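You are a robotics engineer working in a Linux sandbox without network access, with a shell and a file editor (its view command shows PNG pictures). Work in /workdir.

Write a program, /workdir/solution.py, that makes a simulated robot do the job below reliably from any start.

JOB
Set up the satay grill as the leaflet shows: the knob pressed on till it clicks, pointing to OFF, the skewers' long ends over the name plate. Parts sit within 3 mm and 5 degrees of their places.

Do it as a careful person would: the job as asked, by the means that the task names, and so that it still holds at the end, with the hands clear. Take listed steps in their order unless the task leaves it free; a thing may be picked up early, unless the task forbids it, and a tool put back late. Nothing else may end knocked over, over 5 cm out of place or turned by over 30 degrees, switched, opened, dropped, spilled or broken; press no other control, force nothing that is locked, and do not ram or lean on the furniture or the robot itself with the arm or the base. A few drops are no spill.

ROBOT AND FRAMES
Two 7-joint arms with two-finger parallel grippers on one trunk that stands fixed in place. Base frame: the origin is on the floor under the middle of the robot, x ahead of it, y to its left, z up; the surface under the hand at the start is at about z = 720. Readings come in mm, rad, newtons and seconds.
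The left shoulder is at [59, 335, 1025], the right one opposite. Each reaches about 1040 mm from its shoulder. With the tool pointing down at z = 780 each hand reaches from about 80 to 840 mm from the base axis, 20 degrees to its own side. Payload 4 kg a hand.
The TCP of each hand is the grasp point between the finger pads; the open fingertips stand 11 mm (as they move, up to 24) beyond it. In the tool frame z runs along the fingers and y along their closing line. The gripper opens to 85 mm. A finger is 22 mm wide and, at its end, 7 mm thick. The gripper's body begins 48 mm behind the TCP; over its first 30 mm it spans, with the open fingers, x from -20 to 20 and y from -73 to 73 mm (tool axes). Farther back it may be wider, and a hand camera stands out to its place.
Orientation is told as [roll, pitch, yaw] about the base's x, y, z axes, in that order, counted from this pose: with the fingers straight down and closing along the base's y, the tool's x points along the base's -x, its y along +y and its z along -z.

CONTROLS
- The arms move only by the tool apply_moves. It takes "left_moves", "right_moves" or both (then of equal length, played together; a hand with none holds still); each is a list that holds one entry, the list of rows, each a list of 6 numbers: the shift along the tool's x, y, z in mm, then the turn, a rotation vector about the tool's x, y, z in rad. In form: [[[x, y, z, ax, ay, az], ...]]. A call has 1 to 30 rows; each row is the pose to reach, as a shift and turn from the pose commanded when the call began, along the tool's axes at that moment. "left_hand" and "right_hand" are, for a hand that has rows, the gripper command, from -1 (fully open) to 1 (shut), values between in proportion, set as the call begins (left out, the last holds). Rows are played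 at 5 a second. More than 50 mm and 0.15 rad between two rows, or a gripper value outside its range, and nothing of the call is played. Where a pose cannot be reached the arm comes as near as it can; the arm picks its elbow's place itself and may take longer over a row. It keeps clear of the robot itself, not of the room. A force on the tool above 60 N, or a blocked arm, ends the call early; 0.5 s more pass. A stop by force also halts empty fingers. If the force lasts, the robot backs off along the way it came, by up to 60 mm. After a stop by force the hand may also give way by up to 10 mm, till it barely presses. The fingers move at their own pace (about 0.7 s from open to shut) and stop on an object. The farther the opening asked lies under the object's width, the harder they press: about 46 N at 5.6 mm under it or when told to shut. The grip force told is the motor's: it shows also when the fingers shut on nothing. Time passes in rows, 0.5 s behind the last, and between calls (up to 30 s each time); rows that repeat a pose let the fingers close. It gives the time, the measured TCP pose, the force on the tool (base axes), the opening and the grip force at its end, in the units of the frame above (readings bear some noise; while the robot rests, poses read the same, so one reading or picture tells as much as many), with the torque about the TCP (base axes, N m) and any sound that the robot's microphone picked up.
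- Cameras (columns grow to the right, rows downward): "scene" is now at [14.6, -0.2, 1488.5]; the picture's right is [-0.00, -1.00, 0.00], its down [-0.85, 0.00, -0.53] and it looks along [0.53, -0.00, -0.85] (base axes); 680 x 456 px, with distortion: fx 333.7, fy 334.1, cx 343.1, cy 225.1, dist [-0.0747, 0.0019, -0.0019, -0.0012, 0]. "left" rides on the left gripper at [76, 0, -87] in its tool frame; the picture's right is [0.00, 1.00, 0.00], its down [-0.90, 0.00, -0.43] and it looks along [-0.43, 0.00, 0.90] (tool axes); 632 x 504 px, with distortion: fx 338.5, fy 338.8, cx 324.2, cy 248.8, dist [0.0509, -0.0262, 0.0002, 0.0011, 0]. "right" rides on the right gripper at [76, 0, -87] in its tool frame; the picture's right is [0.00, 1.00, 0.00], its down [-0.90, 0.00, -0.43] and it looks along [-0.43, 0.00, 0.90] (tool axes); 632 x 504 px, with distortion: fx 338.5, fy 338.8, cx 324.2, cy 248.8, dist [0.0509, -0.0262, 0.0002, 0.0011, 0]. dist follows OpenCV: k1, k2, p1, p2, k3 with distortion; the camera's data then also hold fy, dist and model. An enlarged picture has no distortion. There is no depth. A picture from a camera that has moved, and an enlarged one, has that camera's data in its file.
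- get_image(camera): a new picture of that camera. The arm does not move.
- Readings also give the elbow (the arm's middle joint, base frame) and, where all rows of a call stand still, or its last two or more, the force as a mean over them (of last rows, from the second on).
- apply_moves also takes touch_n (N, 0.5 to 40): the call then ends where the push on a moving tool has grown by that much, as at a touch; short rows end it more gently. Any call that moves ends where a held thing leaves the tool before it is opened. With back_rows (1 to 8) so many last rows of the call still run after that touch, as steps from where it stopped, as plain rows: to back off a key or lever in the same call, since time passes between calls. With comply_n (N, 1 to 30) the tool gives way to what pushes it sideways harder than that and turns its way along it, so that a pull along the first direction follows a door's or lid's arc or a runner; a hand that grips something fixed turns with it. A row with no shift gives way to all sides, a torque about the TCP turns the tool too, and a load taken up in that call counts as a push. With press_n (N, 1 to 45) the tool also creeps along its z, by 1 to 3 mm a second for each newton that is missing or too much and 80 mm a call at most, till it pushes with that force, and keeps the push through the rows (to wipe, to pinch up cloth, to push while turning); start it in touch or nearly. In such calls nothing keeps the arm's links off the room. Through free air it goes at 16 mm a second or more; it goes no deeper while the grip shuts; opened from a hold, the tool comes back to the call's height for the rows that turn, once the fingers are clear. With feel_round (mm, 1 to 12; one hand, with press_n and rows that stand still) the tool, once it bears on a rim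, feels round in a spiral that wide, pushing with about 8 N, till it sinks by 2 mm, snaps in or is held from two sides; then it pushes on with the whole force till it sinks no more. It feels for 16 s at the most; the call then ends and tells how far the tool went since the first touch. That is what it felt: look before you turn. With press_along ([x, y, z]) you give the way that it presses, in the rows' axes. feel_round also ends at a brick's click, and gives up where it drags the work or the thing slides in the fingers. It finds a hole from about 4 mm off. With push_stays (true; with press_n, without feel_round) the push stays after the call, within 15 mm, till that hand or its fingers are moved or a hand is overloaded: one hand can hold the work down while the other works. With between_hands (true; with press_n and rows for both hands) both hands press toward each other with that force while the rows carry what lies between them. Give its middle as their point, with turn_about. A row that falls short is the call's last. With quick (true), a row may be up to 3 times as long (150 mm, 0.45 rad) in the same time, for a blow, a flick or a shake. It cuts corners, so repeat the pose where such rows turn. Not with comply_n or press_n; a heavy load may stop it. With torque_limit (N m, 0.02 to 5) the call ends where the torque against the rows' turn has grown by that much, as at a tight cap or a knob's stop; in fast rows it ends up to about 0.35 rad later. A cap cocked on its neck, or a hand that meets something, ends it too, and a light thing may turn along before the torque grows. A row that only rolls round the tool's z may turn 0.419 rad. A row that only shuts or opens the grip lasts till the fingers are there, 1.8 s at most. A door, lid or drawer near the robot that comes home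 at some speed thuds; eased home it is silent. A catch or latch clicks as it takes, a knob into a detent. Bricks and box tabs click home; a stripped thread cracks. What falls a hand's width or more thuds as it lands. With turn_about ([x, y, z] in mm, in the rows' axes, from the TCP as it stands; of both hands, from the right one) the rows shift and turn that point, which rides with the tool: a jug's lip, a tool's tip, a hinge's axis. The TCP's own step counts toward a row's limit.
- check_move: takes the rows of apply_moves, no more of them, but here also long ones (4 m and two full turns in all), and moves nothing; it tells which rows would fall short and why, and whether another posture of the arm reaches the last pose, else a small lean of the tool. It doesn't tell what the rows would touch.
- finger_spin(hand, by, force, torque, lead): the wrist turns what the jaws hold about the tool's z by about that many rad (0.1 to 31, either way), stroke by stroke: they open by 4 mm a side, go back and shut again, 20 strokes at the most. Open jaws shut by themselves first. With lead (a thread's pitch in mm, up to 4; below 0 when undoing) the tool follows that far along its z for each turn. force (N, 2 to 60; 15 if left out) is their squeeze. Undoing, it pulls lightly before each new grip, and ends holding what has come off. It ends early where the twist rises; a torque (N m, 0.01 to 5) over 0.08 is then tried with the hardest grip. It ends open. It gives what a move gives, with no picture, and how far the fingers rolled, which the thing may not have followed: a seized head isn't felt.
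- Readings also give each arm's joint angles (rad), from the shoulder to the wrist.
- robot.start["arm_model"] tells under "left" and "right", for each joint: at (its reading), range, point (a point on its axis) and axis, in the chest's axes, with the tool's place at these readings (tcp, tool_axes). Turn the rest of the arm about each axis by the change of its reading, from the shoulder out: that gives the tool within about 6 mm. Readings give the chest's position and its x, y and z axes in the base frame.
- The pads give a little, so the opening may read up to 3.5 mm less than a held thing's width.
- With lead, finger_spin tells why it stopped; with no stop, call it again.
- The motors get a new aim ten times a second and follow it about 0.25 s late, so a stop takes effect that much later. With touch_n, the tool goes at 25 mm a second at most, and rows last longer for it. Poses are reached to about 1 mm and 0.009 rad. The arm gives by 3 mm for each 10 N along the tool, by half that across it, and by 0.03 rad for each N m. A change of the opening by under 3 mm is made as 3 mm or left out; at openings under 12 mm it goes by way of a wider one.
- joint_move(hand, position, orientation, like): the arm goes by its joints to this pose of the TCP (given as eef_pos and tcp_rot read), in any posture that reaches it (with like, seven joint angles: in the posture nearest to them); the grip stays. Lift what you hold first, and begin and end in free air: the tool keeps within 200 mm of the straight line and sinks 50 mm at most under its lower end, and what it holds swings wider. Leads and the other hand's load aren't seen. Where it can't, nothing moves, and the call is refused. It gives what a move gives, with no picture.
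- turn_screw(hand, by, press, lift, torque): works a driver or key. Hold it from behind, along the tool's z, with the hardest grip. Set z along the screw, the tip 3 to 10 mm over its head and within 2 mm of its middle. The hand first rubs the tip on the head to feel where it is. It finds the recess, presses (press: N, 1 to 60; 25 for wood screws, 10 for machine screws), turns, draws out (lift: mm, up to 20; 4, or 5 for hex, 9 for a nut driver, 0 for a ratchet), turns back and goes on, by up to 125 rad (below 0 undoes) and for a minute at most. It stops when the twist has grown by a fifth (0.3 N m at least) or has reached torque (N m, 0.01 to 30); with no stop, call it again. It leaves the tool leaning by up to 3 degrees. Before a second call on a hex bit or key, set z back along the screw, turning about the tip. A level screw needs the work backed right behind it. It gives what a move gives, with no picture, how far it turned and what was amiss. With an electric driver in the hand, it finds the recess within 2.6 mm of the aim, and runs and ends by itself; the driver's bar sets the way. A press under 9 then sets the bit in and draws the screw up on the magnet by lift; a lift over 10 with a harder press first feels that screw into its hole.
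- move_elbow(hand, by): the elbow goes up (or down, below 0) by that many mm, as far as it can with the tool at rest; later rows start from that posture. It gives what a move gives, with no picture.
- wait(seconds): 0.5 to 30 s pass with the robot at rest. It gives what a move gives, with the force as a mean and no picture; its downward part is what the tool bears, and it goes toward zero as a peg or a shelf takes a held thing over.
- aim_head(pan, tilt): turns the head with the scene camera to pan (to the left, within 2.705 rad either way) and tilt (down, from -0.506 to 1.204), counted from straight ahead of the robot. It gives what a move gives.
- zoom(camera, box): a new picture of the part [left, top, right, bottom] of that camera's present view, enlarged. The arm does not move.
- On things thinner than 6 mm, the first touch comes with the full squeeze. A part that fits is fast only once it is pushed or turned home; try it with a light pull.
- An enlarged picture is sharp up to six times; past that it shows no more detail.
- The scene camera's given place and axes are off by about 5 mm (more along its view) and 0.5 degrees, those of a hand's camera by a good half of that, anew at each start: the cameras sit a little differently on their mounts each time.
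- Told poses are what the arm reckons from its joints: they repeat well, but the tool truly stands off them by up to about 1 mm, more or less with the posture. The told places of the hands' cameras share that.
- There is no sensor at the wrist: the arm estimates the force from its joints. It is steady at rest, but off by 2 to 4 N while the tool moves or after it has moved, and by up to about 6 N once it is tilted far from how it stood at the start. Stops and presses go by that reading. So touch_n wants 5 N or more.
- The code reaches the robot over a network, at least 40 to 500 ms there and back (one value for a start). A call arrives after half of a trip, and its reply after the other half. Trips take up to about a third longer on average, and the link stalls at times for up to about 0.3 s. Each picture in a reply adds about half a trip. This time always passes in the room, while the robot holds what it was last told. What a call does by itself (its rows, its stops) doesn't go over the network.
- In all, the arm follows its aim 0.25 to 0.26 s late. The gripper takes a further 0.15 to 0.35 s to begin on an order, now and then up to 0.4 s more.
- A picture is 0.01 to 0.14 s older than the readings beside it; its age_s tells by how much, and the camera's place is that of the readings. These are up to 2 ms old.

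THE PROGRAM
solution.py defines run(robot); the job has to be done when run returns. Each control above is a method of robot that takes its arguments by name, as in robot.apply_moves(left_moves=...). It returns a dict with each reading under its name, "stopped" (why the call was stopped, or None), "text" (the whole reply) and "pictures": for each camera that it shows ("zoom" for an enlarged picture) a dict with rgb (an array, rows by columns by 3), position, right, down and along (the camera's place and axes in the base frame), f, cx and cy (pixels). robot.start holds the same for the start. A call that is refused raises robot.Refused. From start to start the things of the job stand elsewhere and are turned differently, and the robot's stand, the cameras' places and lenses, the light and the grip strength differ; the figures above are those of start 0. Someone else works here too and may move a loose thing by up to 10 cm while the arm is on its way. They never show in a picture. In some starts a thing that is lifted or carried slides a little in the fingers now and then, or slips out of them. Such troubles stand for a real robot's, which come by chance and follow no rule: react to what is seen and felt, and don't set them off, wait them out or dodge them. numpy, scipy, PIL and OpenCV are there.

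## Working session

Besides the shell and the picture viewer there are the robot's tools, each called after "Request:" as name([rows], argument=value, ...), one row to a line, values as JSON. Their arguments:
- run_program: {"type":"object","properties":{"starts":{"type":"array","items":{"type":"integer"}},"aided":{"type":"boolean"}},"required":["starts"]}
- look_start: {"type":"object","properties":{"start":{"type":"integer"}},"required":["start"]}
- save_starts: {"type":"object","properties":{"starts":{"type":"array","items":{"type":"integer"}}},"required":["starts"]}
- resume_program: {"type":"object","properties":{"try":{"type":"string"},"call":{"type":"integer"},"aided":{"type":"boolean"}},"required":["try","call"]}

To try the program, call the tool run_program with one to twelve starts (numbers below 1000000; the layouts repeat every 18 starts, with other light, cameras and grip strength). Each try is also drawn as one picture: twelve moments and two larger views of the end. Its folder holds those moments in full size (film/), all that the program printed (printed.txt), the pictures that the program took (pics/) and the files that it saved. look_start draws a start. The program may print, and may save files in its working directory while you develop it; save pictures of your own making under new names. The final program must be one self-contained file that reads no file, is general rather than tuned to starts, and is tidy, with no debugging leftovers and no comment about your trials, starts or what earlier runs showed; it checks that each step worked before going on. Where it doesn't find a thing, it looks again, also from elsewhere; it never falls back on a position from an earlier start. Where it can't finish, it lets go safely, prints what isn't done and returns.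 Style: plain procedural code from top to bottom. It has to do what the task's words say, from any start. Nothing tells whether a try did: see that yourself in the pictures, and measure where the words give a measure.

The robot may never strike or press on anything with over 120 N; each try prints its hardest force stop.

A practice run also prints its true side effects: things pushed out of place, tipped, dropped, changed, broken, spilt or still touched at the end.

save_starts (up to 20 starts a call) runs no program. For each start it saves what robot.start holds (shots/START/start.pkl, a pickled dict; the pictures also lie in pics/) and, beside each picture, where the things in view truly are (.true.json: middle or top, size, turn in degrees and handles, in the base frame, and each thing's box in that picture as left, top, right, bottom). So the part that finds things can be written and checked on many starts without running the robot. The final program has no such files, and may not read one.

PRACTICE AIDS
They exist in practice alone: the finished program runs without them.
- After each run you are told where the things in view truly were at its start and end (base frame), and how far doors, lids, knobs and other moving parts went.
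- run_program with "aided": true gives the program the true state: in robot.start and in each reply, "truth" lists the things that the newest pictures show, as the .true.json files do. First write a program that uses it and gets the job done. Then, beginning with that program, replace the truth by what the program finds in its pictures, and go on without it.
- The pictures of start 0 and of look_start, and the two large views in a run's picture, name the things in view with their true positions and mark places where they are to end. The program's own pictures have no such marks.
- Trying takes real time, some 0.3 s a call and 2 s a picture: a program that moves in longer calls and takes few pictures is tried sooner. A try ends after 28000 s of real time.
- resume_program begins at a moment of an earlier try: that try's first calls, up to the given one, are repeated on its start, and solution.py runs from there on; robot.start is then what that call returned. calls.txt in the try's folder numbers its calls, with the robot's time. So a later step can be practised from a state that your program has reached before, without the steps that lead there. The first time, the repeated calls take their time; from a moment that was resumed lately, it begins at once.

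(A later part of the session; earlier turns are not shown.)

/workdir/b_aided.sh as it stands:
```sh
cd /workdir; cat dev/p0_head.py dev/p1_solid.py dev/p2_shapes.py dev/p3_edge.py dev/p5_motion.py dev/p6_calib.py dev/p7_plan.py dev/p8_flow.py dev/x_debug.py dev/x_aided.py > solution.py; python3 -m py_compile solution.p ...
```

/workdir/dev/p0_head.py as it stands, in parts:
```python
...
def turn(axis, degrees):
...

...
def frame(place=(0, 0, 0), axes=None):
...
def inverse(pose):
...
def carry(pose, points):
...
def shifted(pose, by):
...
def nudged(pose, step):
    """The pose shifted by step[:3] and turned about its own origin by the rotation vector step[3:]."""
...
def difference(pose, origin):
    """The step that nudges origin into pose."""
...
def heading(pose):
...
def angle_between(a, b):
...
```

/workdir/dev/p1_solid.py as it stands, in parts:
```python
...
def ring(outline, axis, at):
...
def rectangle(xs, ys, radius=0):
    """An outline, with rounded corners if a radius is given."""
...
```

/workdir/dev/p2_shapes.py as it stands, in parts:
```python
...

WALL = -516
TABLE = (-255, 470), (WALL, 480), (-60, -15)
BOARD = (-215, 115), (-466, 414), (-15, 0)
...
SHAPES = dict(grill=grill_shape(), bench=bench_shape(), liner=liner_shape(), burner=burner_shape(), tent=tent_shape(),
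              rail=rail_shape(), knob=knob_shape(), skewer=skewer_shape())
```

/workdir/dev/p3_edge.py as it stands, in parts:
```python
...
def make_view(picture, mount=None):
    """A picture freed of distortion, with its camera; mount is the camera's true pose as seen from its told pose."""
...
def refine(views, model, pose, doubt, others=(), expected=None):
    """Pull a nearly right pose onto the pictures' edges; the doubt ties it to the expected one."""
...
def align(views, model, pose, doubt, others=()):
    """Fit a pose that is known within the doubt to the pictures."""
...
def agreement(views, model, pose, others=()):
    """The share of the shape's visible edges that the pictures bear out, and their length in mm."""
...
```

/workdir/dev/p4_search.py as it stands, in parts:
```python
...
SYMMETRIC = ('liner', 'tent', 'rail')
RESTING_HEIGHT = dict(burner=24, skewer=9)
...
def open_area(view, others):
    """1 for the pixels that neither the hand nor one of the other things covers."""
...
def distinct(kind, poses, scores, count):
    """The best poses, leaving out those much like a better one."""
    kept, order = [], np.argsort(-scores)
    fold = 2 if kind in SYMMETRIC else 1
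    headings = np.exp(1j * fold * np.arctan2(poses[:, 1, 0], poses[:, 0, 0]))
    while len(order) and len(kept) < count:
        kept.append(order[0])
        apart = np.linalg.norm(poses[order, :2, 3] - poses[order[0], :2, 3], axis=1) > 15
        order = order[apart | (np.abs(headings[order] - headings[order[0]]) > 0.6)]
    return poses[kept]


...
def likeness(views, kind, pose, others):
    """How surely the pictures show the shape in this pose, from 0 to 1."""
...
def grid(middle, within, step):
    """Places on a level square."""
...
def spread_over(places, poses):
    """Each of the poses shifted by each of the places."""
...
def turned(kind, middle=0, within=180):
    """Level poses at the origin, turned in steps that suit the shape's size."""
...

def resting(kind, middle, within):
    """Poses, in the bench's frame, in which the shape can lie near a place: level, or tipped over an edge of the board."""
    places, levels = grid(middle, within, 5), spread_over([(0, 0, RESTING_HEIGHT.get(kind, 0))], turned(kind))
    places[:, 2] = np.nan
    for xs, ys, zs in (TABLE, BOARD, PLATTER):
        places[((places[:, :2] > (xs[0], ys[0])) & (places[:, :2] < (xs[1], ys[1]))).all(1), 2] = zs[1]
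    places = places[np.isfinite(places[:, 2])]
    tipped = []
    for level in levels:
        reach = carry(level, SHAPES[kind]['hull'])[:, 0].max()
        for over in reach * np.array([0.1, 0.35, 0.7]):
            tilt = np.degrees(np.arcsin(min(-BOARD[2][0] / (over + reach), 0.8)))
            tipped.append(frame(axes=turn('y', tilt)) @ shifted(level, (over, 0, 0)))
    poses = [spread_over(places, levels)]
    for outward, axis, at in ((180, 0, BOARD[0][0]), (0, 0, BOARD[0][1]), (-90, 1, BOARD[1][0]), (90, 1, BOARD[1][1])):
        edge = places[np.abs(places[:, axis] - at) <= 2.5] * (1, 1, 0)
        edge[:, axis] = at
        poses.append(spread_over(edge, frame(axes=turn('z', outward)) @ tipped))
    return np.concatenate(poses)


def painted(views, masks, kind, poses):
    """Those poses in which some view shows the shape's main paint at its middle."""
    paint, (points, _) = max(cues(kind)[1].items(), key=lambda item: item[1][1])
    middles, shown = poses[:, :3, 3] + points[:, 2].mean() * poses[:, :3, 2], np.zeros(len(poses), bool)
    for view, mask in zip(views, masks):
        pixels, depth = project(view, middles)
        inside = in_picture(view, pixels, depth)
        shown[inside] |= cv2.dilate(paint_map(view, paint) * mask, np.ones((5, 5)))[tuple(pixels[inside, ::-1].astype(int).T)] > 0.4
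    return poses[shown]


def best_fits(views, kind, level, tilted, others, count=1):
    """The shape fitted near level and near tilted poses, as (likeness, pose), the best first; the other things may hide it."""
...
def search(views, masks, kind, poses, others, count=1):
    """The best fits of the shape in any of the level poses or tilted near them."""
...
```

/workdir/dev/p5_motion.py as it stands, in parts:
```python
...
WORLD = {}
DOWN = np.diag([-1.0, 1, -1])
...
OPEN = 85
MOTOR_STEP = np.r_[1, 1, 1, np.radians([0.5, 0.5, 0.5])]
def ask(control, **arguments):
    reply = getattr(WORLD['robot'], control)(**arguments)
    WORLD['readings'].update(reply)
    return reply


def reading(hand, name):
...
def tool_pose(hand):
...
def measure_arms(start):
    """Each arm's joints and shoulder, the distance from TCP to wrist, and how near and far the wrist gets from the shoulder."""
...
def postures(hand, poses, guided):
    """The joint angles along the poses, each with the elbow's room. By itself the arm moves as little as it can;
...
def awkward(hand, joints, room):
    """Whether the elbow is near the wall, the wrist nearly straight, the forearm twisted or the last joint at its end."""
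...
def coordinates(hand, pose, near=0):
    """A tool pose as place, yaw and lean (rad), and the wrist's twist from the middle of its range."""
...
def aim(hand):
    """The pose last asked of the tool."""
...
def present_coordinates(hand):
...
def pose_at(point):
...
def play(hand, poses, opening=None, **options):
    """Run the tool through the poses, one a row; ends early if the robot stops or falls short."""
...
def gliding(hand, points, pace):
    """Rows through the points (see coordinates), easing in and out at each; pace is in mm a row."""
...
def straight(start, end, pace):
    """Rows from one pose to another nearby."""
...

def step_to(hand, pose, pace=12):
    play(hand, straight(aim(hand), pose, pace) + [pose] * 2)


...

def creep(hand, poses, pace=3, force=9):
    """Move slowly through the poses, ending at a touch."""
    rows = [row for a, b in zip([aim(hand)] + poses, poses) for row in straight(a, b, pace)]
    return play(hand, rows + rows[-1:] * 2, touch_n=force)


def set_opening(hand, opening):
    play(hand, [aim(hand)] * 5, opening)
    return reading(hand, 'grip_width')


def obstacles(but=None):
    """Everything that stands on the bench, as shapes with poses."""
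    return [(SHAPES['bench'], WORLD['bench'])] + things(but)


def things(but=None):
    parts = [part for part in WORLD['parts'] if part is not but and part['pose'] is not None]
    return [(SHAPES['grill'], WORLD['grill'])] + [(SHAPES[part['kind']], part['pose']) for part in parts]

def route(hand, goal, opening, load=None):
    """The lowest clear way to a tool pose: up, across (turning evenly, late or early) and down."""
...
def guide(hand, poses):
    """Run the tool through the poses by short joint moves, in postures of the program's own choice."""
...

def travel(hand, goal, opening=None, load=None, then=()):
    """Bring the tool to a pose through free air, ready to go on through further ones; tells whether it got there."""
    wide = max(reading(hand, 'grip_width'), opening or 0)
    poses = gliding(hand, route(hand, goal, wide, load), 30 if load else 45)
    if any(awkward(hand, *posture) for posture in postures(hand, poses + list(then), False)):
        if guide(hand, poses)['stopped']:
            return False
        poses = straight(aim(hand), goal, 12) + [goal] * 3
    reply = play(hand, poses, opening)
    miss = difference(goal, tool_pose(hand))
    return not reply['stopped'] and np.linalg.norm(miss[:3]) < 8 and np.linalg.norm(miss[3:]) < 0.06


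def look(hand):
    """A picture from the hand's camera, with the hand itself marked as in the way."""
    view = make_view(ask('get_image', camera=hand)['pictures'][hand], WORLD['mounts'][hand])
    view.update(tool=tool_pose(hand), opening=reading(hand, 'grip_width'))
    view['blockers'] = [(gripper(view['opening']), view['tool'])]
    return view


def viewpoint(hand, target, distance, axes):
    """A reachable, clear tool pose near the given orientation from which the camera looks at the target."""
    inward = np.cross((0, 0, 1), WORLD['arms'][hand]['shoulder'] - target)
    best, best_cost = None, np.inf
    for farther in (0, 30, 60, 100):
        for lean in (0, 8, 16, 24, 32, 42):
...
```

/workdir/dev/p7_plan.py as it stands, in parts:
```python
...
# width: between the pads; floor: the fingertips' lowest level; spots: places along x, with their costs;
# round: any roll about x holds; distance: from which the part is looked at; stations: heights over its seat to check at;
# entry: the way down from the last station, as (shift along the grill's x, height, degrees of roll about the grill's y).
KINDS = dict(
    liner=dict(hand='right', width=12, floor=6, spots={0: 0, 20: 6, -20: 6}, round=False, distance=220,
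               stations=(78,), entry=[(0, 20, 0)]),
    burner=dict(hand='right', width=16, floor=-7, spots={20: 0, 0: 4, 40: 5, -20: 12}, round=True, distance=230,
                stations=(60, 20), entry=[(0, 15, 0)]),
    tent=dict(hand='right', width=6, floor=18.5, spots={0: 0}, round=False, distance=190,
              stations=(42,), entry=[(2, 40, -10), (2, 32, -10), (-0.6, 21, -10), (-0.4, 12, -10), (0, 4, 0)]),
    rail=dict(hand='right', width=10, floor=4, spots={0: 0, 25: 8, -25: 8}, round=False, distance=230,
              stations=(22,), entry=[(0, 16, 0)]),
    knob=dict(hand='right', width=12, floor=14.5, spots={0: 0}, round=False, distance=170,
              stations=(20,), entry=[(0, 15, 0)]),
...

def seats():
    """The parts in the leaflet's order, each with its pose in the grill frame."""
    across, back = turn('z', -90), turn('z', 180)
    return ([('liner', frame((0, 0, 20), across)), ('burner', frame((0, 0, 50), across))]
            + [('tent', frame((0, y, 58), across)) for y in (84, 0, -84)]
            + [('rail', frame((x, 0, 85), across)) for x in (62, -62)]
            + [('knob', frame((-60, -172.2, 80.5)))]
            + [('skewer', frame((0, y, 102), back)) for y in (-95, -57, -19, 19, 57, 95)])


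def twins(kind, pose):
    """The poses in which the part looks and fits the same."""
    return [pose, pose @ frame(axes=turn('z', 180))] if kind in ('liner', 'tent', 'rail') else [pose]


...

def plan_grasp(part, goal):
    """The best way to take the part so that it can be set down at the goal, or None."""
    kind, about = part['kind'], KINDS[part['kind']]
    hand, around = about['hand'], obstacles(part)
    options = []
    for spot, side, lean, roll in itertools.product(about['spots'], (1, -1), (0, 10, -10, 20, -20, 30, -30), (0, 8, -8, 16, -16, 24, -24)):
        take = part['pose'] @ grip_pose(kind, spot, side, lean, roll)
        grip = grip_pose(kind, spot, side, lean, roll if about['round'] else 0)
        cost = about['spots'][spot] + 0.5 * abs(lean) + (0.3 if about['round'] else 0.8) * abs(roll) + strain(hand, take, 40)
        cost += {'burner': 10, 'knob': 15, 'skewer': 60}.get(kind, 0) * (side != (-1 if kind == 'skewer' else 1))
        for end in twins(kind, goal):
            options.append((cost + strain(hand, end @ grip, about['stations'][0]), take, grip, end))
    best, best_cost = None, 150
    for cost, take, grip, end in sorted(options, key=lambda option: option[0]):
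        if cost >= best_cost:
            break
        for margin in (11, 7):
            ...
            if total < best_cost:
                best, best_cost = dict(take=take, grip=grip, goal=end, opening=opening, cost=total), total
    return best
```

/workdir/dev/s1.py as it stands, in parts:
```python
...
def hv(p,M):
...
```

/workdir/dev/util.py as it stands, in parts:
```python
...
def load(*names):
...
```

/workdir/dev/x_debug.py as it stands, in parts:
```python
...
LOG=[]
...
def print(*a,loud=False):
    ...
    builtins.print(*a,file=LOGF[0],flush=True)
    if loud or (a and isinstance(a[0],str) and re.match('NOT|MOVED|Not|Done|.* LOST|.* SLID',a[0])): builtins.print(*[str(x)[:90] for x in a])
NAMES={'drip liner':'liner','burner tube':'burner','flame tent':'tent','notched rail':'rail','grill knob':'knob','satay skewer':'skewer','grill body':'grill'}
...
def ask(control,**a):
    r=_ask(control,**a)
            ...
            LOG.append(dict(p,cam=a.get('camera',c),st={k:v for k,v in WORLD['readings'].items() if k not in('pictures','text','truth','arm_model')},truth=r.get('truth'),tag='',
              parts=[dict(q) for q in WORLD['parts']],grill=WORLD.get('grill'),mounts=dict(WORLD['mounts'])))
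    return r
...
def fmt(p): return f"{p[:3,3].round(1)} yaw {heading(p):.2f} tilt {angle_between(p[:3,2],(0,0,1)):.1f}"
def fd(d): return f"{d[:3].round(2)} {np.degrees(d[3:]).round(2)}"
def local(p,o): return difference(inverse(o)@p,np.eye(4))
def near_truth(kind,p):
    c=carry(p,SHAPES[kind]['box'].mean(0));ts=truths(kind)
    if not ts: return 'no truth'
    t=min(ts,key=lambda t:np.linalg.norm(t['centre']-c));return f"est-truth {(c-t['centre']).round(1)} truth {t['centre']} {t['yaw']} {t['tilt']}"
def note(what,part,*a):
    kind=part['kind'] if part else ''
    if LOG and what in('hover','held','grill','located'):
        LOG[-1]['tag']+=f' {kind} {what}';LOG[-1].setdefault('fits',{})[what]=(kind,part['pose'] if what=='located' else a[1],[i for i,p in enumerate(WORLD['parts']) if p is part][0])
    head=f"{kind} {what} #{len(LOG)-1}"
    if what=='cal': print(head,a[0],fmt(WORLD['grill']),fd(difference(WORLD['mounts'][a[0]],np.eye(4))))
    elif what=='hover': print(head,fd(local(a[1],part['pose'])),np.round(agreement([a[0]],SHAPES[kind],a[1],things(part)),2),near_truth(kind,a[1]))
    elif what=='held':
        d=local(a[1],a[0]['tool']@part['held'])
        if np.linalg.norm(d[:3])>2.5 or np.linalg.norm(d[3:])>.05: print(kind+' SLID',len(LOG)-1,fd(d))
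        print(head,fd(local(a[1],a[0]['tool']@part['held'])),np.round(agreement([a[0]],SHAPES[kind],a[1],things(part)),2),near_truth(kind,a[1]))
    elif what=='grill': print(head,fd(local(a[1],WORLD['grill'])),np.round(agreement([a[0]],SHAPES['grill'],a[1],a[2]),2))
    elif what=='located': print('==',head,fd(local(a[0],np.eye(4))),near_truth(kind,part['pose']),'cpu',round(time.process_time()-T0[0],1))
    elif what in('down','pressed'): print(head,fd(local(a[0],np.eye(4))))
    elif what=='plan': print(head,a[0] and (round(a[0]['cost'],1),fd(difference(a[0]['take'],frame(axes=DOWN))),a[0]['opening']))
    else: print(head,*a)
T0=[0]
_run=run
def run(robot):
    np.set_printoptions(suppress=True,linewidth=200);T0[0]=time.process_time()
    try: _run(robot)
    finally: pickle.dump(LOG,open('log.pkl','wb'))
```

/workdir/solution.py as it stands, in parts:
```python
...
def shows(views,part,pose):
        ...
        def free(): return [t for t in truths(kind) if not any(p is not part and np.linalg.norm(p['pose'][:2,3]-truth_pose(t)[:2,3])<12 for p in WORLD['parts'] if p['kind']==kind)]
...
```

```bash
cd /workdir; python3 - <<'E'
s=open('dev/p5_motion.py').read()
s=s.replace('''    WORLD['readings'].update(reply)
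    return reply
''','''    WORLD['readings'].update(reply)
    WORLD['snapped'] |= bool(re.search('heard.*(snap|click)', reply['text']))
    return reply
''')
a=s.index('def step_to(');b=s.index('def set_opening(')
s=s[:a]+'''def creep(hand, poses, pace=3, force=9):
    """Move slowly through the poses, ending at a touch; tells whether the way was free."""
    rows = [row for a, b in zip([aim(hand)] + poses, poses) for row in straight(a, b, pace)]
    return not play(hand, rows + rows[-1:] * 2, touch_n=force)['stopped']


def settle(hand, pose):
    """Creep to the pose and take up the whole motor steps by which the tool misses it; tells whether the way was free."""
    for _ in range(3):
        if not creep(hand, [pose], 5, 12):
            return False
        miss = difference(pose, tool_pose(hand)) / MOTOR_STEP
        if np.abs(miss).max() <= 0.6:
            break
        WORLD['aims'][hand] = nudged(pose, -np.round(miss) * (np.abs(miss) > 0.6) * MOTOR_STEP)
    return True


'''+s[b:]
s=s.replace('''    play(hand, [aim(hand)] * 5, opening)
    return reading(hand, 'grip_width')
''','''    play(hand, [aim(hand)] * 5, opening)
''')
a=s.index('def travel(');b=s.index('def look(')
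s=s[:a]+'''def travel(hand, goal, opening=None, load=None, then=()):
    """Bring the tool to a pose through free air, ready to go on through further ones; tells whether it got there."""
    for fell_short in (False, True):
        poses = gliding(hand, route(hand, goal, max(reading(hand, 'grip_width'), opening or 0), load), 30 if load else 45)
        if fell_short or any(awkward(hand, *posture) for posture in postures(hand, poses + list(then), False)):
            if guide(hand, poses)['stopped']:
                return False
            poses = straight(aim(hand), goal, 12) + [goal] * 3
        if play(hand, poses, opening)['stopped']:
            return False
        miss = difference(goal, tool_pose(hand))
        if np.linalg.norm(miss[:3]) < 8 and np.linalg.norm(miss[3:]) < 0.06:
            return True
    return False


def park(hand):
    """Take the hand up and aside, out of the way of the head's camera and the other arm."""
    side = 1 if hand == 'left' else -1
    pose = frame((330, 25 + side * 325, 1000), turn('z', side * 90) @ DOWN)
    if WORLD['grill'] is None:
        return not play(hand, gliding(hand, [coordinates(hand, pose)[0]], 45))['stopped']
    return travel(hand, pose, OPEN)


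'''+s[b:]
s+='''

def look_at(hand, target, distance, axes):
    travel(hand, viewpoint(hand, target, distance, axes), OPEN)
    return look(hand)
'''
open('dev/p5_motion.py','w').write(s)
E
cat > dev/p6_calib.py <<'E'


# ---------------------------------------------------------------- the grill's place and the cameras' mounts

def spot_grill(view, middle, within, others=()):
    """The pose of the grill near a place, if the view shows it."""
    poses = spread_over(grid(middle, within, 8), turned('grill', 0, 30))
    likely, pose = search([view], [open_area(view, others)], 'grill', poses, others)[0]
    note('spot', None, likely, pose)
    return frame([*pose[:2, 3], middle[2]], turn('z', heading(pose))) if likely > 0.2 else None


def find_grill():
    """Look round with the head till it sees the grill."""
    for pan, tilt in ((0, 1.0), (0.4, 0.85), (-0.4, 0.85)):
        ask('aim_head', pan=pan, tilt=tilt)
        view = make_view(ask('get_image', camera='scene')['pictures']['scene'])
        WORLD['grill'] = WORLD['bench'] = spot_grill(view, carry(frame(axes=turn('z', np.degrees(pan))), (650, 0, BOARD_LEVEL)), 360)
        if WORLD['grill'] is not None:
            return True
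    return False


def fit_mount(sightings, grill):
    """The camera's mount and the level grill's pose that explain where the camera saw the grill from its told poses."""
    def unpack(x):
        return nudged(np.eye(4), x[:6]), nudged(grill, np.r_[x[6:9], 0, 0, x[9]])

    def misfit(x):
        mount, pose = unpack(x)
        misses = [difference(told @ mount @ seen, pose) / np.repeat([0.5, 0.0012], 3) for told, seen in sightings]
        return np.concatenate(misses + [x / np.r_[[2.5] * 3, [0.005] * 3, 20, 20, 3, 0.05]])

    return unpack(least_squares(misfit, np.zeros(10), loss='soft_l1', f_scale=2).x)


def calibrate(hand):
    """Look at the grill from several places and sides, to learn its pose and how the hand's camera sits."""
    side, model, sightings = (1 if hand == 'left' else -1), SHAPES['grill'], []
    for yaw, pitch, x, y in ((135, 25, 0, 0), (90, 0, 0, 60), (180, 0, -40, 140), (180, 25, -40, -60), (270, 0, 0, 0),
                             (225, 20, 0, 0), (180, 10, 0, -100), (120, 10, 0, -60)):
        axes = WORLD['grill'][:3, :3] @ turn('z', side * yaw) @ turn('y', pitch) @ DOWN
        view = look_at(hand, carry(WORLD['grill'], (x, side * y - 20, 70)), 290, axes)
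        pose = WORLD['grill'] if sightings else spot_grill(view, WORLD['grill'][:3, 3], 120)
        if pose is not None:
            pose = align([view], model, align([view], model, pose, (5, 5, 2.5, 0.3, 0.3, 0.7)), (1.5, 1.5, 1.5, 0.4, 0.4, 0.4))
            note('sight', None, agreement([view], model, pose), pose)
            if agreement([view], model, pose)[0] > 0.45:
                sightings.append((view['told'], inverse(view['pose']) @ pose))
                mount, WORLD['grill'] = fit_mount(sightings, frame([*pose[:2, 3], WORLD['grill'][2, 3]], turn('z', heading(pose))))
        if len(sightings) == 5:
            break
    if len(sightings) < 3:
        return False
    WORLD['mounts'][hand], WORLD['bench'] = mount, WORLD['grill']
    note('cal', None, hand)
    return True


def grill_in(view, part, pose):
    """The grill's pose as this view has it, with the part at the given pose; a shifted grill takes its fitted parts along."""
    model, doubt, around = SHAPES['grill'], (1.2, 1.2, 0.5, 0.05, 0.05, 0.25), [(SHAPES[part['kind']], pose)] + things(part)[1:]
    grill = align([view], model, WORLD['grill'], doubt, around)
    if agreement([view], model, grill, around)[0] < 0.33:
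        found = spot_grill(view, WORLD['grill'][:3, 3], 120, around[:1])
        grill = WORLD['grill'] if found is None else align([view], model, found, doubt, around[:1])
    if np.linalg.norm(grill[:3, 3] - WORLD['grill'][:3, 3]) > 3:
        note('GRILL MOVED', part, difference(grill, WORLD['grill']))
        for other in WORLD['parts']:
            if other['fitted'] and other is not part:
                other['pose'] = grill @ inverse(WORLD['grill']) @ other['pose']
        WORLD['grill'] = grill
    note('grill', part, view, grill, around)
    return grill
E
python3 - <<'E'
s=open('/workdir/dev/p7_plan.py').read()
s=s.replace('''# round: any roll about x holds; distance: from which the part is looked at; stations: heights over its seat to check at;
# entry: the way down from the last station, as (shift along the grill's x, height, degrees of roll about the grill's y).''',
'''# round: any roll about x holds; distance: from which the part is looked at; sure: the likeness that a sighting needs;
# stations: heights over its seat to check at; entry: the way down from the last station, as (shift along the grill's x,
# height, degrees of roll about the grill's y).''')
for d,su in(('220','0.5'),('230,\n                stations=(60','0.38'),('190','0.38'),('230,\n              stations=(22','0.33'),('170','0.33'),('210','0.45')):
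    assert 'distance='+d in s
    s=s.replace('distance='+d,'distance='+d[:3]+', sure='+su+d[3:])
a=s.index('def seats():');b=s.index('def twins(')
s=s[:a]+'''def parts_list():
    """The parts in the leaflet's order, each with its seat in the grill's frame."""
    across, back = turn('z', -90), turn('z', 180)
    seats = ([('liner', frame((0, 0, 20), across)), ('burner', frame((0, 0, 50), across))]
             + [('tent', frame((0, y, 58), across)) for y in (84, 0, -84)]
             + [('rail', frame((x, 0, 85), across)) for x in (62, -62)]
             + [('knob', frame((-60, -172.2, 80.5)))]
             + [('skewer', frame((0, y, 102), back)) for y in (-95, -57, -19, 19, 57, 95)])
    return [dict(KINDS[kind], kind=kind, model=SHAPES[kind], seat=seat, pose=None, held=None, fast=False, fitted=False) for kind, seat in seats]


'''+s[b:]
s=s.replace("if kind in ('liner', 'tent', 'rail') else","if kind in SYMMETRIC else")
s=s.replace('''def plan_grasp(part, goal):
    """The best way to take the part so that it can be set down at the goal, or None."""
    kind, about = part['kind'], KINDS[part['kind']]
    hand, around = about['hand'], obstacles(part)
''','''def plan_grasp(part):
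    """The best way to take the part so that it can be set into its seat, or None."""
    kind, hand, around = part['kind'], part['hand'], obstacles(part)
''')
a=s.index('def plan_grasp(')
t=s[a:].replace("about[","part[").replace("twins(kind, goal)","twins(kind, WORLD['grill'] @ part['seat'])").replace("dict(take=take, grip=grip, goal=end, opening=opening, cost=total)","dict(take=take, grip=grip, seat=inverse(WORLD['grill']) @ end, opening=opening, cost=total)")
s=s[:a]+t
s+='''

def sits(part, grill, slack):
    """Whether the part is in its seat, within the slack in mm and 1.6 times as many degrees."""
    misses = np.array([difference(inverse(end) @ part['pose'], np.eye(4)) for end in twins(part['kind'], grill @ part['seat'])])
    misses *= (1, 1, 0.5, 0, 1, 1) if part['kind'] == 'skewer' else 1
    return any(np.linalg.norm(miss[:3]) < slack and np.linalg.norm(miss[3:]) < np.radians(1.6 * slack) for miss in misses)


# ---------------------------------------------------------------- finding the parts

# Where each hand looks to see its share of the bench: the tool's yaw, and the place in the bench's frame.
SURVEY = dict(left=[(180, -170, 300), (135, -120, 200)], right=[(180, -190, 0), (180, -190, -320), (110, -120, -320)])


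def on_bench(views, kind, others, middle, within, count=1):
    """The best fits of parts that lie about a place on the bench, beside the other things."""
    masks = [open_area(view, others) for view in views]
    return search(views, masks, kind, painted(views, masks, kind, WORLD['bench'] @ resting(kind, middle, within)), others, count)


def survey(hand, swings=(0, 25, -25)):
    """Look over the bench for this hand's parts whose place is unknown; tells whether all were found."""
    for swing in swings:
        views = [look_at(hand, carry(WORLD['bench'], (x, y, 10)), 390, WORLD['bench'][:3, :3] @ turn('z', yaw + swing) @ turn('y', 20) @ DOWN)
                 for yaw, x, y in SURVEY[hand]]
        for kind, about in KINDS.items():
            missing = [part for part in WORLD['parts'] if part['kind'] == kind and part['hand'] == hand and part['pose'] is None]
            fits = on_bench(views, kind, things(), (0, 0, 0), 520, len(missing)) if missing else []
            note('survey', None, kind, fits)
            poses = [pose for likely, pose in fits if likely > 0.6 * about['sure']]
            for part, pose in zip(missing, sorted(poses, key=lambda pose: pose[0, 3])):
                part['pose'] = pose
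        if all(part['pose'] is not None for part in WORLD['parts'] if part['hand'] == hand):
            return True
    return False


def in_grill(pose):
    x, y = carry(inverse(WORLD['grill']), pose[:3, 3])[:2]
    return abs(x) < 75 and -210 < y < 140


def find(views, part):
    """The part's best fit, as (likeness, pose): where it was, on the bench round about, or askew in the grill."""
    kind, pose, others = part['kind'], part['pose'], things(part)
    masks = [open_area(view, [(model, where) for model, where in others if model is part['model']]) for view in views]
    fits = best_fits(views, kind, [pose], [pose], others)
    if in_grill(pose):
        fits += search(views, masks, kind, spread_over(grid(pose[:3, 3], 24, 4), turned(kind, heading(pose), 12)), others)
    if not in_grill(pose) or max(likely for likely, _ in fits) < part['sure']:
        fits += on_bench(views, kind, others, carry(inverse(WORLD['bench']), pose[:3, 3]), 130)
    if max(likely for likely, _ in fits) < part['sure']:
        places = np.concatenate([grid([*pose[:2, 3], WORLD['grill'][2, 3] + z], 72, 6) for z in part['seat'][2, 3] + np.array([0, 10, 25])])
        fits += search(views, masks, kind, painted(views, masks, kind, spread_over(places, turned(kind))), others)
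    return max(fits, key=lambda fit: fit[0])


def close_look(part, swing):
    """A picture of the part with the hand turned as for taking it, or swung from there toward the wrist's middle."""
    hand, plan = part['hand'], None if sits(part, WORLD['grill'], 6) else plan_grasp(part)
    pose = plan['take'] if plan else pose_at(present_coordinates(hand) * (1, 1, 1, 1, 0, 0))
    axes = turn('z', -np.copysign(swing, coordinates(hand, pose)[1])) @ pose[:3, :3]
    return look_at(hand, carry(part['pose'], part['model']['box'].mean(0)), part['distance'], axes)


def locate(part):
    """Look at the part, also from elsewhere, till its pose is sure; gives the last view, or None."""
    for need in (1, 0.8):
        views = []
        for swing in (0, 35, 70) if part['pose'] is not None else ():
            views = views[-1:] + [close_look(part, swing)]
            likely, pose = find(views, part)
            note('found', part, views[-1], pose, likely)
            if likely > 0.6 * part['sure']:
                as_expected = np.linalg.norm(pose[:3, 3] - part['pose'][:3, 3]) < 25 and angle_between(pose[:3, 2], (0, 0, 1)) < 4
                part.update(pose=pose, likeness=likely)
                if likely > need * part['sure'] and (as_expected or len(views) > 1):
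                    return views[-1]
        part['pose'] = None
        if need == 1:
            survey(part['hand'])
    return None
'''
s=s.replace("def survey(hand, swings=(0, 25, -25)):","def survey(hand):").replace("for swing in swings:","for swing in (0, 25, -25):")
open('/workdir/dev/p7_plan.py','w').write(s)
s=open('/workdir/dev/p2_shapes.py').read()
s=s.replace("WALL = -516\n","BOARD_LEVEL = 735\nWALL = -516\n")
open('/workdir/dev/p2_shapes.py','w').write(s)
E
cat > dev/p8_flow.py <<'E'


# ---------------------------------------------------------------- picking up and setting down

HOVER = 42


def grips(hand):
    return reading(hand, 'grip_width') > 1.4


def let_go(part):
    """Open the fingers a little and draw them out along their own line."""
    hand, part['held'] = part['hand'], None
    set_opening(hand, max(part['width'], reading(hand, 'grip_width')) + 9 if reading(hand, 'grasp_force') > 5 else None)
    creep(hand, [aim(hand) @ frame((0, 0, -HOVER))], 6, 15)


def follow_hold(part, view):
    """Learn from the picture how the part lies in the fingers now, unmoved or slid down; tells whether it is seen there."""
    if not grips(part['hand']):
        note('LOST', part)
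        return False
    model, others, last = part['model'], things(part), view['tool'] @ part['held']
    roll = 2 if part['kind'] == 'burner' else 0.1
    if part['kind'] == 'skewer':
        fits = [align([view], model, last, (0.3, 0.7, 0.3, roll, 0.2, 0.3), others)]
    else:
        fits = [refine([view], model, last, (0.6, 0.6, 0.8, roll, 0.6, 0.2), others),
                align([view], model, shifted(last, (0, 0, -5)), (0.6, 0.7, 4, roll, 0.6, 0.2), others),
                align([view], model, shifted(last, (0, 0, -3)), (1.5, 0.7, 4, roll, 3, 0.2), others)]
    scores = [agreement([view], model, pose, others)[0] - 0.04 * (k > 0) for k, pose in enumerate(fits)]
    note('held', part, view, fits[np.argmax(scores)], scores)
    if max(scores) > 0.2:
        part['held'] = inverse(view['tool']) @ fits[np.argmax(scores)]
    return max(scores) > 0.2


def pick(part, plan, need):
    """Close the fingers on the part, if a last look shows it with the needed share of its likeness; tells whether they hold it."""
    hand, grip, others = part['hand'], inverse(part['pose']) @ plan['take'], things(part)
    set_opening(hand, plan['opening'])
    if not travel(hand, plan['take'] @ frame((0, 0, -HOVER)), plan['opening'], then=[plan['take']]):
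        return False
    view = look(hand)
    pose = align([view], part['model'], part['pose'], (1, 1, 0.4, 0.2, 0.2, 0.3), others)
    note('hover', part, view, pose, likeness([view], part['kind'], pose, others))
    if likeness([view], part['kind'], pose, others) < need * part['likeness']:
        note('MOVED at hover', part)
        return False
    take = pose @ grip
    if settle(hand, take @ frame((0, 0, -24))):
        creep(hand, [take], 4)
    off = (inverse(take) @ tool_pose(hand))[:3, 3]
    if off[2] > -3:
        set_opening(hand, 0)
        if grips(hand) and abs(reading(hand, 'grip_width') - part['width']) < 2.5:
            part.update(pose=pose, held=inverse(plan['grip'] @ frame(off * (1, 0, 1))))
            return True
        set_opening(hand, plan['opening'])
    note('NOT gripped', part, off)
    creep(hand, [aim(hand) @ frame((0, 0, -HOVER))], 6, 15)
    return False


def over_seat(part, grill, shift, height, roll):
    """The tool's pose for the held part over its seat."""
    seat = part['seat']
    return grill @ frame(seat[:3, 3] + (shift, 0, height), turn('y', roll) @ seat[:3, :3]) @ inverse(part['held'])


def hold_over(part, grill, height):
    """Bring the held part over its seat and look at both; gives the grill's pose, or None if something is amiss."""
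    hand = part['hand']
    for _ in range(3):
        goal = over_seat(part, grill, 0, height, 0)
        if np.linalg.norm(difference(goal, aim(hand)) * np.repeat([1, 150], 3)) < 60:
            creep(hand, [goal], 5)
        elif not travel(hand, goal, load=part):
            return None
        view = look(hand)
        if not follow_hold(part, view):
            return None
        before, grill = grill, grill_in(view, part, view['tool'] @ part['held'])
        if np.linalg.norm(grill[:3, 3] - before[:3, 3]) < 5:
            return grill
    return None


def press_home(hand):
    """Push the knob down its shaft, ever harder, till it is heard to snap on."""
    for force in (20, 32, 45):
        if not WORLD['snapped']:
            play(hand, [aim(hand)] * 10, press_n=force, press_along=(-aim(hand)[2, :3]).tolist())
    if not WORLD['snapped']:
        start = aim(hand)
        rows = straight(start, shifted(start, (0, 0, -16)), 2)
        play(hand, rows + rows[-1:] * 4 + rows[::-2] + [start])


def deliver(part):
    """Lift the held part, carry it over its seat and lower it in; tells whether it can be let go of where it is."""
    hand, grill = part['hand'], WORLD['grill']
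    if not creep(hand, [shifted(aim(hand), (0, 0, HOVER))], 5, 12):
        part['fast'] = grips(hand) and sits(part, grill, 4)
        note('NOT lifted', part)
        return False
    if not follow_hold(part, look(hand)):
        return False
    for attempt in range(4):
        for height in part['stations'][-1 if attempt else 0:]:
            grill = hold_over(part, grill, height)
            if grill is None:
                return False
        way = [over_seat(part, grill, *point) for point in part['entry'] + [(0, -0.5, 0)]]
        WORLD['snapped'] = False
        if settle(hand, way[0]):
            creep(hand, way[1:])
        rest = tool_pose(hand)[2, 3] - way[-1][2, 3] - 0.5
        note('down', part, inverse(grill @ part['seat']) @ tool_pose(hand) @ part['held'])
        if not grips(hand):
            return False
        if rest < (4 if part['kind'] == 'knob' else 2.5):
            if part['kind'] == 'knob':
                press_home(hand)
                part['fast'] = WORLD['snapped']
            part['pose'] = grill @ part['seat']
            return True
        creep(hand, [pose for pose in way[:0:-1] if pose[2, 3] > aim(hand)[2, 3]] + way[:1], 5, 15)
    return False


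def set_down(part):
    """Lower the part till it touches, if possible where it was taken from; a lost part is reckoned to lie below the hand."""
    hand = part['hand']
    if grips(hand):
        above = shifted(part['pose'] @ inverse(part['held']), (0, 0, HOVER))
        if np.linalg.norm(above[:2, 3] - aim(hand)[:2, 3]) > 5:
            travel(hand, above, load=part)
    if grips(hand):
        creep(hand, [shifted(aim(hand), (0, 0, WORLD['bench'][2, 3] - 25 - (aim(hand) @ part['held'])[2, 3]))], 4)
    part['pose'] = tool_pose(hand) @ part['held']
    if not grips(hand):
        part['pose'][2, 3] = WORLD['grill'][2, 3] + (part['seat'][2, 3] if in_grill(part['pose']) else RESTING_HEIGHT.get(part['kind'], 0))


def seated(part, view, slack):
    """Whether the view shows the part in its seat; a knob has to be fast on its shaft."""
    if part['kind'] == 'knob':
        return part['fast'] and sits(part, grill_in(view, part, part['pose']), 4)
    return in_grill(part['pose']) and sits(part, grill_in(view, part, part['pose']), slack)


def fit_part(part):
    """Bring one part to its seat, checking with the camera after each go; tells whether it sits."""
    for attempt in range(7):
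        view = locate(part)
        if view is None:
            return False
        note('located', part, inverse(WORLD['grill'] @ part['seat']) @ part['pose'])
        if seated(part, view, min(3, 1.9 + 0.3 * attempt)):
            return True
        plan = plan_grasp(part) if attempt < 6 else None
        note('plan', part, plan)
        if plan is None:
            return False
        if pick(part, plan, 0.65 - 0.1 * attempt):
            part['seat'] = plan['seat']
            if not deliver(part):
                set_down(part)
            let_go(part)
    return False


# ---------------------------------------------------------------- the job

def set_up_grill():
    """Do the leaflet's steps in their order; gives what went wrong, or None."""
    if not (park('right') and park('left')):
        return 'an arm could not get out of the way'
    if not find_grill():
        return 'the grill was not found'
    for hand, other in (('left', 'right'), ('right', 'left')):
        if not (park(other) and calibrate(hand)):
            return f'the {hand} hand got no clear sight of the grill'
        survey(hand)
    busy = 'right'
    for part in WORLD['parts']:
        if part['hand'] != busy and not park(busy):
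            return f'the {busy} arm could not get out of the way'
        busy = part['hand']
        part['fitted'] = fit_part(part)
        if not part['fitted']:
            return f"a {part['kind']} could not be fitted"
    view = look_at(busy, carry(WORLD['grill'], (-20, 0, 100)), 260, WORLD['grill'][:3, :3] @ turn('z', 180) @ turn('y', 15) @ DOWN)
    for part in WORLD['parts']:
        if part['kind'] == 'skewer':
            part['pose'] = find([view], part)[1]
            note('final', part, inverse(WORLD['grill'] @ part['seat']) @ part['pose'])
            part['fitted'] = seated(part, view, 3) or fit_part(part)
    return None if all(part['fitted'] for part in WORLD['parts']) else 'a skewer has left its place'


def run(robot):
    WORLD.update(robot=robot, readings=dict(robot.start), arms=measure_arms(robot.start), parts=parts_list(),
                 grill=None, bench=None, snapped=False, mounts=dict(left=np.eye(4), right=np.eye(4)))
    WORLD['aims'] = {hand: tool_pose(hand) for hand in ('left', 'right')}
    try:
        trouble = set_up_grill()
    except robot.Refused as refusal:
        trouble = f'the robot refused a move ({refusal})'
    for part in WORLD['parts']:
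        if part['held'] is not None:
            set_down(part)
            let_go(part)
    for hand in ('left', 'right'):
        park(hand)
    if trouble:
        print(f'Not done: {trouble}. Still to fit:', ', '.join(part['kind'] for part in WORLD['parts'] if not part['fitted']))
    else:
        print('Done: the grill is set up as the leaflet shows.')
E
python3 - <<'E'
s=open('/workdir/dev/x_debug.py').read()
s=s.replace("'NOT|MOVED|Not|Done|.* LOST|.* SLID'","'NOT|MOVED|Not|Done|.* LOST|.* SLID|.* NOT|.* MOVED'")
s=s.replace("parts=[dict(q) for q in WORLD['parts']]","parts=[{k:v for k,v in q.items() if k!='model'} for q in WORLD['parts']]")
a=s.index('def note(');b=s.index('T0=[0]')
s=s[:a]+'''def note(what,part,*a):
    kind=part['kind'] if part else ''
    if LOG and what in('hover','held','grill','found'):
        LOG[-1]['tag']+=f' {kind} {what}';LOG[-1].setdefault('fits',{})[what]=(kind,a[1],[i for i,p in enumerate(WORLD['parts']) if p is part][0])
    head=f"{kind} {what} #{len(LOG)-1}"
    if what=='cal': print(head,a[0],fmt(WORLD['grill']),fd(difference(WORLD['mounts'][a[0]],np.eye(4))))
    elif what in('spot','sight'): print(head,np.round(a[0],2),fmt(a[1]))
    elif what=='survey':
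        for l,p in a[1]: print(head,a[0],round(l,2),fmt(inverse(WORLD['grill'])@p),near_truth(a[0],p))
    elif what=='found':
        d=local(a[1],part['pose']);print(head,round(a[2],2),fd(d),near_truth(kind,a[1]))
        if np.linalg.norm(d[:3])>8 or a[2]<part['sure']: print(kind+' MOVED or unsure',len(LOG)-1,round(a[2],2),fd(d))
    elif what=='hover': print(head,fd(local(a[1],part['pose'])),round(a[2],2),round(a[2]/part['likeness'],2),near_truth(kind,a[1]))
    elif what=='held':
        d=local(a[1],a[0]['tool']@part['held'])
        if np.linalg.norm(d[:3])>2.5 or np.linalg.norm(d[3:])>.05: print(kind+' SLID',len(LOG)-1,fd(d))
        print(head,fd(d),np.round(a[2],2),near_truth(kind,a[1]))
    elif what=='grill': print(head,fd(local(a[1],WORLD['grill'])),np.round(agreement([a[0]],SHAPES['grill'],a[1],a[2]),2))
    elif what in('located','final'): print('==',head,fd(local(a[0],np.eye(4))),'cpu',round(time.process_time()-T0[0],1))
    elif what in('down','pressed'): print(head,fd(local(a[0],np.eye(4))))
    elif what=='plan': print(head,a[0] and (round(a[0]['cost'],1),fd(difference(a[0]['take'],frame(axes=DOWN))),a[0]['opening']))
    else: print(head,*a)
'''+s[b:]
s=s.replace("if not ts: return 'no truth'","if not ts: return ''")
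open('/workdir/dev/x_debug.py','w').write(s)
E
cat > b_dev.sh <<'E'
cd /workdir; cat dev/p0_head.py dev/p1_solid.py dev/p2_shapes.py dev/p3_edge.py dev/p4_search.py dev/p5_motion.py dev/p6_calib.py dev/p7_plan.py dev/p8_flow.py dev/x_debug.py > solution.py; python3 -m py_compile solution.py
E
cat > b_final.sh <<'E'
cd /workdir; cat dev/p0_head.py dev/p1_solid.py dev/p2_shapes.py dev/p3_edge.py dev/p4_search.py dev/p5_motion.py dev/p6_calib.py dev/p7_plan.py dev/p8_flow.py | grep -v -E '^\s*note\(' > solution.py; python3 -m py_compile solution.py
E
sh b_dev.sh; python3 -m pyflakes solution.py 2>&1 | head
```

```text
python3.13: No module named pyflakes
```

```bash
cd /workdir; python3 - <<'E'
s=open('dev/p4_search.py').read()
a=s.index('def resting(');b=s.index('def painted(')
s=s[:a]+'''def lying(kind, middle, within):
    """Unturned poses, in the bench's frame, of the shape lying on the table, the board or the platter near a place."""
    places = grid(middle, within, 5)
    places[:, 2] = np.nan
    for xs, ys, zs in (TABLE, BOARD, PLATTER):
        places[((places[:, :2] > (xs[0], ys[0])) & (places[:, :2] < (xs[1], ys[1]))).all(1), 2] = zs[1]
    return spread_over(places[np.isfinite(places[:, 2])], [frame((0, 0, RESTING_HEIGHT.get(kind, 0)))])


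def tipped(kind, middle, within):
    """Poses, in the bench's frame, in which the shape has tipped over an edge of the board near a place."""
    leaning, poses = [], []
    for level in turned(kind):
        reach = carry(level, SHAPES[kind]['hull'])[:, 0].max()
        for over in reach * np.array([0.1, 0.35, 0.7]):
            tilt = np.degrees(np.arcsin(min(-BOARD[2][0] / (over + reach), 0.8)))
            leaning.append(frame(axes=turn('y', tilt)) @ shifted(level, (over, 0, RESTING_HEIGHT.get(kind, 0))))
    corners = ring(rectangle(*BOARD[:2]), 'z', 0)
    for k in range(4):
        edge = np.linspace(corners[k - 1], corners[k], int(np.linalg.norm(corners[k] - corners[k - 1]) / 5))
        poses.append(spread_over(edge[np.abs(edge - middle)[:, :2].max(1) < within], frame(axes=turn('z', 90 * k)) @ leaning))
    return np.concatenate(poses)


'''+s[b:]
open('dev/p4_search.py','w').write(s)
s=open('dev/p7_plan.py').read()
s=s.replace('''    return search(views, masks, kind, painted(views, masks, kind, WORLD['bench'] @ resting(kind, middle, within)), others, count)
''','''    level, leaning = [painted(views, masks, kind, WORLD['bench'] @ poses(kind, middle, within)) for poses in (lying, tipped)]
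    return search(views, masks, kind, np.r_[spread_over(level[:, :3, 3], turned(kind)), leaning], others, count)
''')
open('dev/p7_plan.py','w').write(s)
s=open('dev/p8_flow.py').read()
s=s.replace("set_opening(hand, max(part['width'], reading(hand, 'grip_width')) + 9 if reading(hand, 'grasp_force') > 5 else None)","set_opening(hand, part['width'] + 9)")
open('dev/p8_flow.py','w').write(s)
E
cat > dev/s6.py <<'E'
exec(open('/workdir/dev/s1.py').read().split("if __name__")[0]);load('p6_calib','p7_plan')
def note(what,part,*a):
    if what=='spot': print('  spot',round(a[0],2),end='')
import resource
for d in sorted(glob.glob('/workdir/runs/010_start*'))[int(sys.argv[1])::2]:
    L=pickle.load(open(d+'/log.pkl','rb'));G=L[20]['grill'];M=L[20]['mounts'];P=L[20]['parts'];print(d[-8:],end='')
    t=time.time();g=spot_grill(make_view(L[0]),(650,0,735),360);print('',difference(g,G)[:3].round(0),round(time.time()-t,1),end='')
    for i in(6,5,13,12):
        q=spot_grill(hv(L[i],{}),g[:3,3],120);print('',None if q is None else difference(q,G)[:2].round(0),end='')
    print();WORLD.update(grill=G,bench=G,parts=[]);known=[(SHAPES['grill'],G)]
    R=[hv(L[i],M) for i in(17,18,19)];Lf=[hv(L[i],M) for i in(10,11)];out=[];t=time.time()
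    for kind,n in(('skewer',6),('liner',1),('burner',1),('tent',3),('rail',2),('knob',1)):
        r=on_bench(Lf if kind=='skewer' else R,kind,known,(0,0,0),520,n)
        for s,p in r:
            e=min((difference(p,q['pose']@frame(axes=turn('z',a))) for q in P if q['kind']==kind for a in((0,180) if kind in SYMMETRIC else(0,))),key=lambda e:np.linalg.norm(e*(1,1,1,20,20,20)))
            out.append(f"{kind[0]}{s:.2f}:{np.linalg.norm(e[:3]):.0f}/{np.degrees(np.linalg.norm(e[3:])):.0f}")
        known+=[(SHAPES[kind],p) for s,p in r[:n]]
    print('   ',*out,round(time.time()-t),'s',resource.getrusage(0).ru_maxrss//1000,'MB')
E
export OMP_NUM_THREADS=1 OPENBLAS_NUM_THREADS=1; (python3 dev/s6.py 0 > /tmp/a.txt 2>&1 & python3 dev/s6.py 1 > /tmp/b.txt 2>&1; wait); cat /tmp/a.txt /tmp/b.txt
```

```text
0_start0  spot 0.45 [16. -2. -0.] 2.2  spot 0.53 [-1. -1.]  spot 0.24 [-1.  1.]  spot 0.56 [ 1. -1.]  spot 0.53 [ 2. -0.]
    s0.85:2/0 s0.85:2/0 s0.84:2/0 s0.82:2/0 s0.77:1/0 s0.69:3/0 l0.85:2/0 b0.35:1/0 t0.60:1/0 t0.55:2/7 t0.55:0/0 r0.50:1/0 r0.27:541/86 k0.53:12/56 23 s 387 MB
_start14  spot 0.45 [-3.  2. -0.] 2.1  spot 0.5 [ 3. -3.]  spot 0.17 None  spot 0.44 [1. 2.]  spot 0.42 [-0.  2.]
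    s0.82:1/0 s0.81:1/0 s0.78:1/0 s0.70:1/0 s0.62:3/0 s0.60:3/0 l0.56:3/2 b0.37:1/1 t0.69:1/0 t0.63:1/0 t0.53:1/0 r0.42:1/0 r0.40:1/0 k0.42:1/3 22 s 392 MB
_start22  spot 0.47 [ 5. -1.  0.] 2.2  spot 0.54 [ 3. -2.]  spot 0.23 [ 1. -4.]  spot 0.48 [1. 1.]  spot 0.47 [-1. -0.]
    s0.85:1/0 s0.85:1/0 s0.81:1/0 s0.79:1/0 s0.75:1/0 s0.74:1/0 l0.83:1/0 b0.45:1/0 t0.72:1/0 t0.65:1/0 t0.55:1/0 r0.46:1/0 k0.54:1/0 25 s 427 MB
0_start6  spot 0.38 [-10.  -0.  -0.] 2.2  spot 0.42 [1. 1.]  spot 0.2 [2. 1.]  spot 0.54 [-4. -2.]  spot 0.56 [-2. -5.]
    s0.71:1/0 s0.69:1/0 s0.67:1/0 s0.67:1/0 s0.64:1/0 s0.61:1/0 l0.86:1/0 b0.45:2/0 t0.73:1/0 t0.60:1/1 t0.53:1/0 r0.48:1/0 r0.16:447/70 k0.53:1/1 24 s 427 MB
_start13  spot 0.43 [-2. -4. -0.] 2.2  spot 0.49 [-2.  0.]  spot 0.25 [-0.  3.]  spot 0.42 [-2.  2.]  spot 0.45 [-3. -2.]
    s0.79:1/0 s0.76:0/0 s0.76:0/0 s0.74:1/0 s0.70:1/0 s0.62:5/0 l0.81:2/1 b0.40:1/0 t0.64:1/0 t0.61:1/0 t0.55:1/0 r0.42:1/0 r0.39:1/0 k0.47:1/1 22 s 368 MB
_start17  spot 0.34 [-7. 11. -1.] 2.1  spot 0.44 [2. 0.]  spot 0.19 None  spot 0.47 [ 2. -0.]  spot 0.47 [1. 4.]
    s0.66:2/0 s0.64:2/0 s0.64:1/0 s0.63:2/0 s0.62:2/0 s0.60:2/0 l0.82:2/0 b0.43:1/0 t0.73:1/0 t0.70:1/0 t0.58:1/0 r0.46:1/0 r0.44:1/0 k0.46:2/1 23 s 395 MB
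_start26  spot 0.41 [-7. -1. -1.] 2.2  spot 0.5 [-1. -3.]  spot 0.21 [-2. -1.]  spot 0.47 [ 0. -0.]  spot 0.45 [-0. -1.]
    s0.81:2/0 s0.79:2/0 s0.79:2/0 s0.77:2/0 s0.74:2/0 s0.72:2/0 l0.80:3/0 b0.33:2/1 t0.68:2/0 t0.64:2/0 t0.52:2/0 r0.45:1/0 r0.41:1/0 k0.48:1/0 24 s 430 MB
0_start7  spot 0.42 [-13.  -3.  -0.] 2.3  spot 0.54 [3. 1.]  spot 0.23 [ 3. -1.]  spot 0.49 [-2.  1.]  spot 0.51 [-2. -1.]
    s0.86:1/0 s0.84:1/0 s0.84:1/0 s0.79:1/0 s0.74:1/0 s0.70:1/12 l0.82:2/0 b0.46:1/0 t0.71:1/0 t0.65:1/0 t0.54:1/0 r0.48:1/0 r0.46:1/0 k0.43:12/52 24 s 430 MB
```

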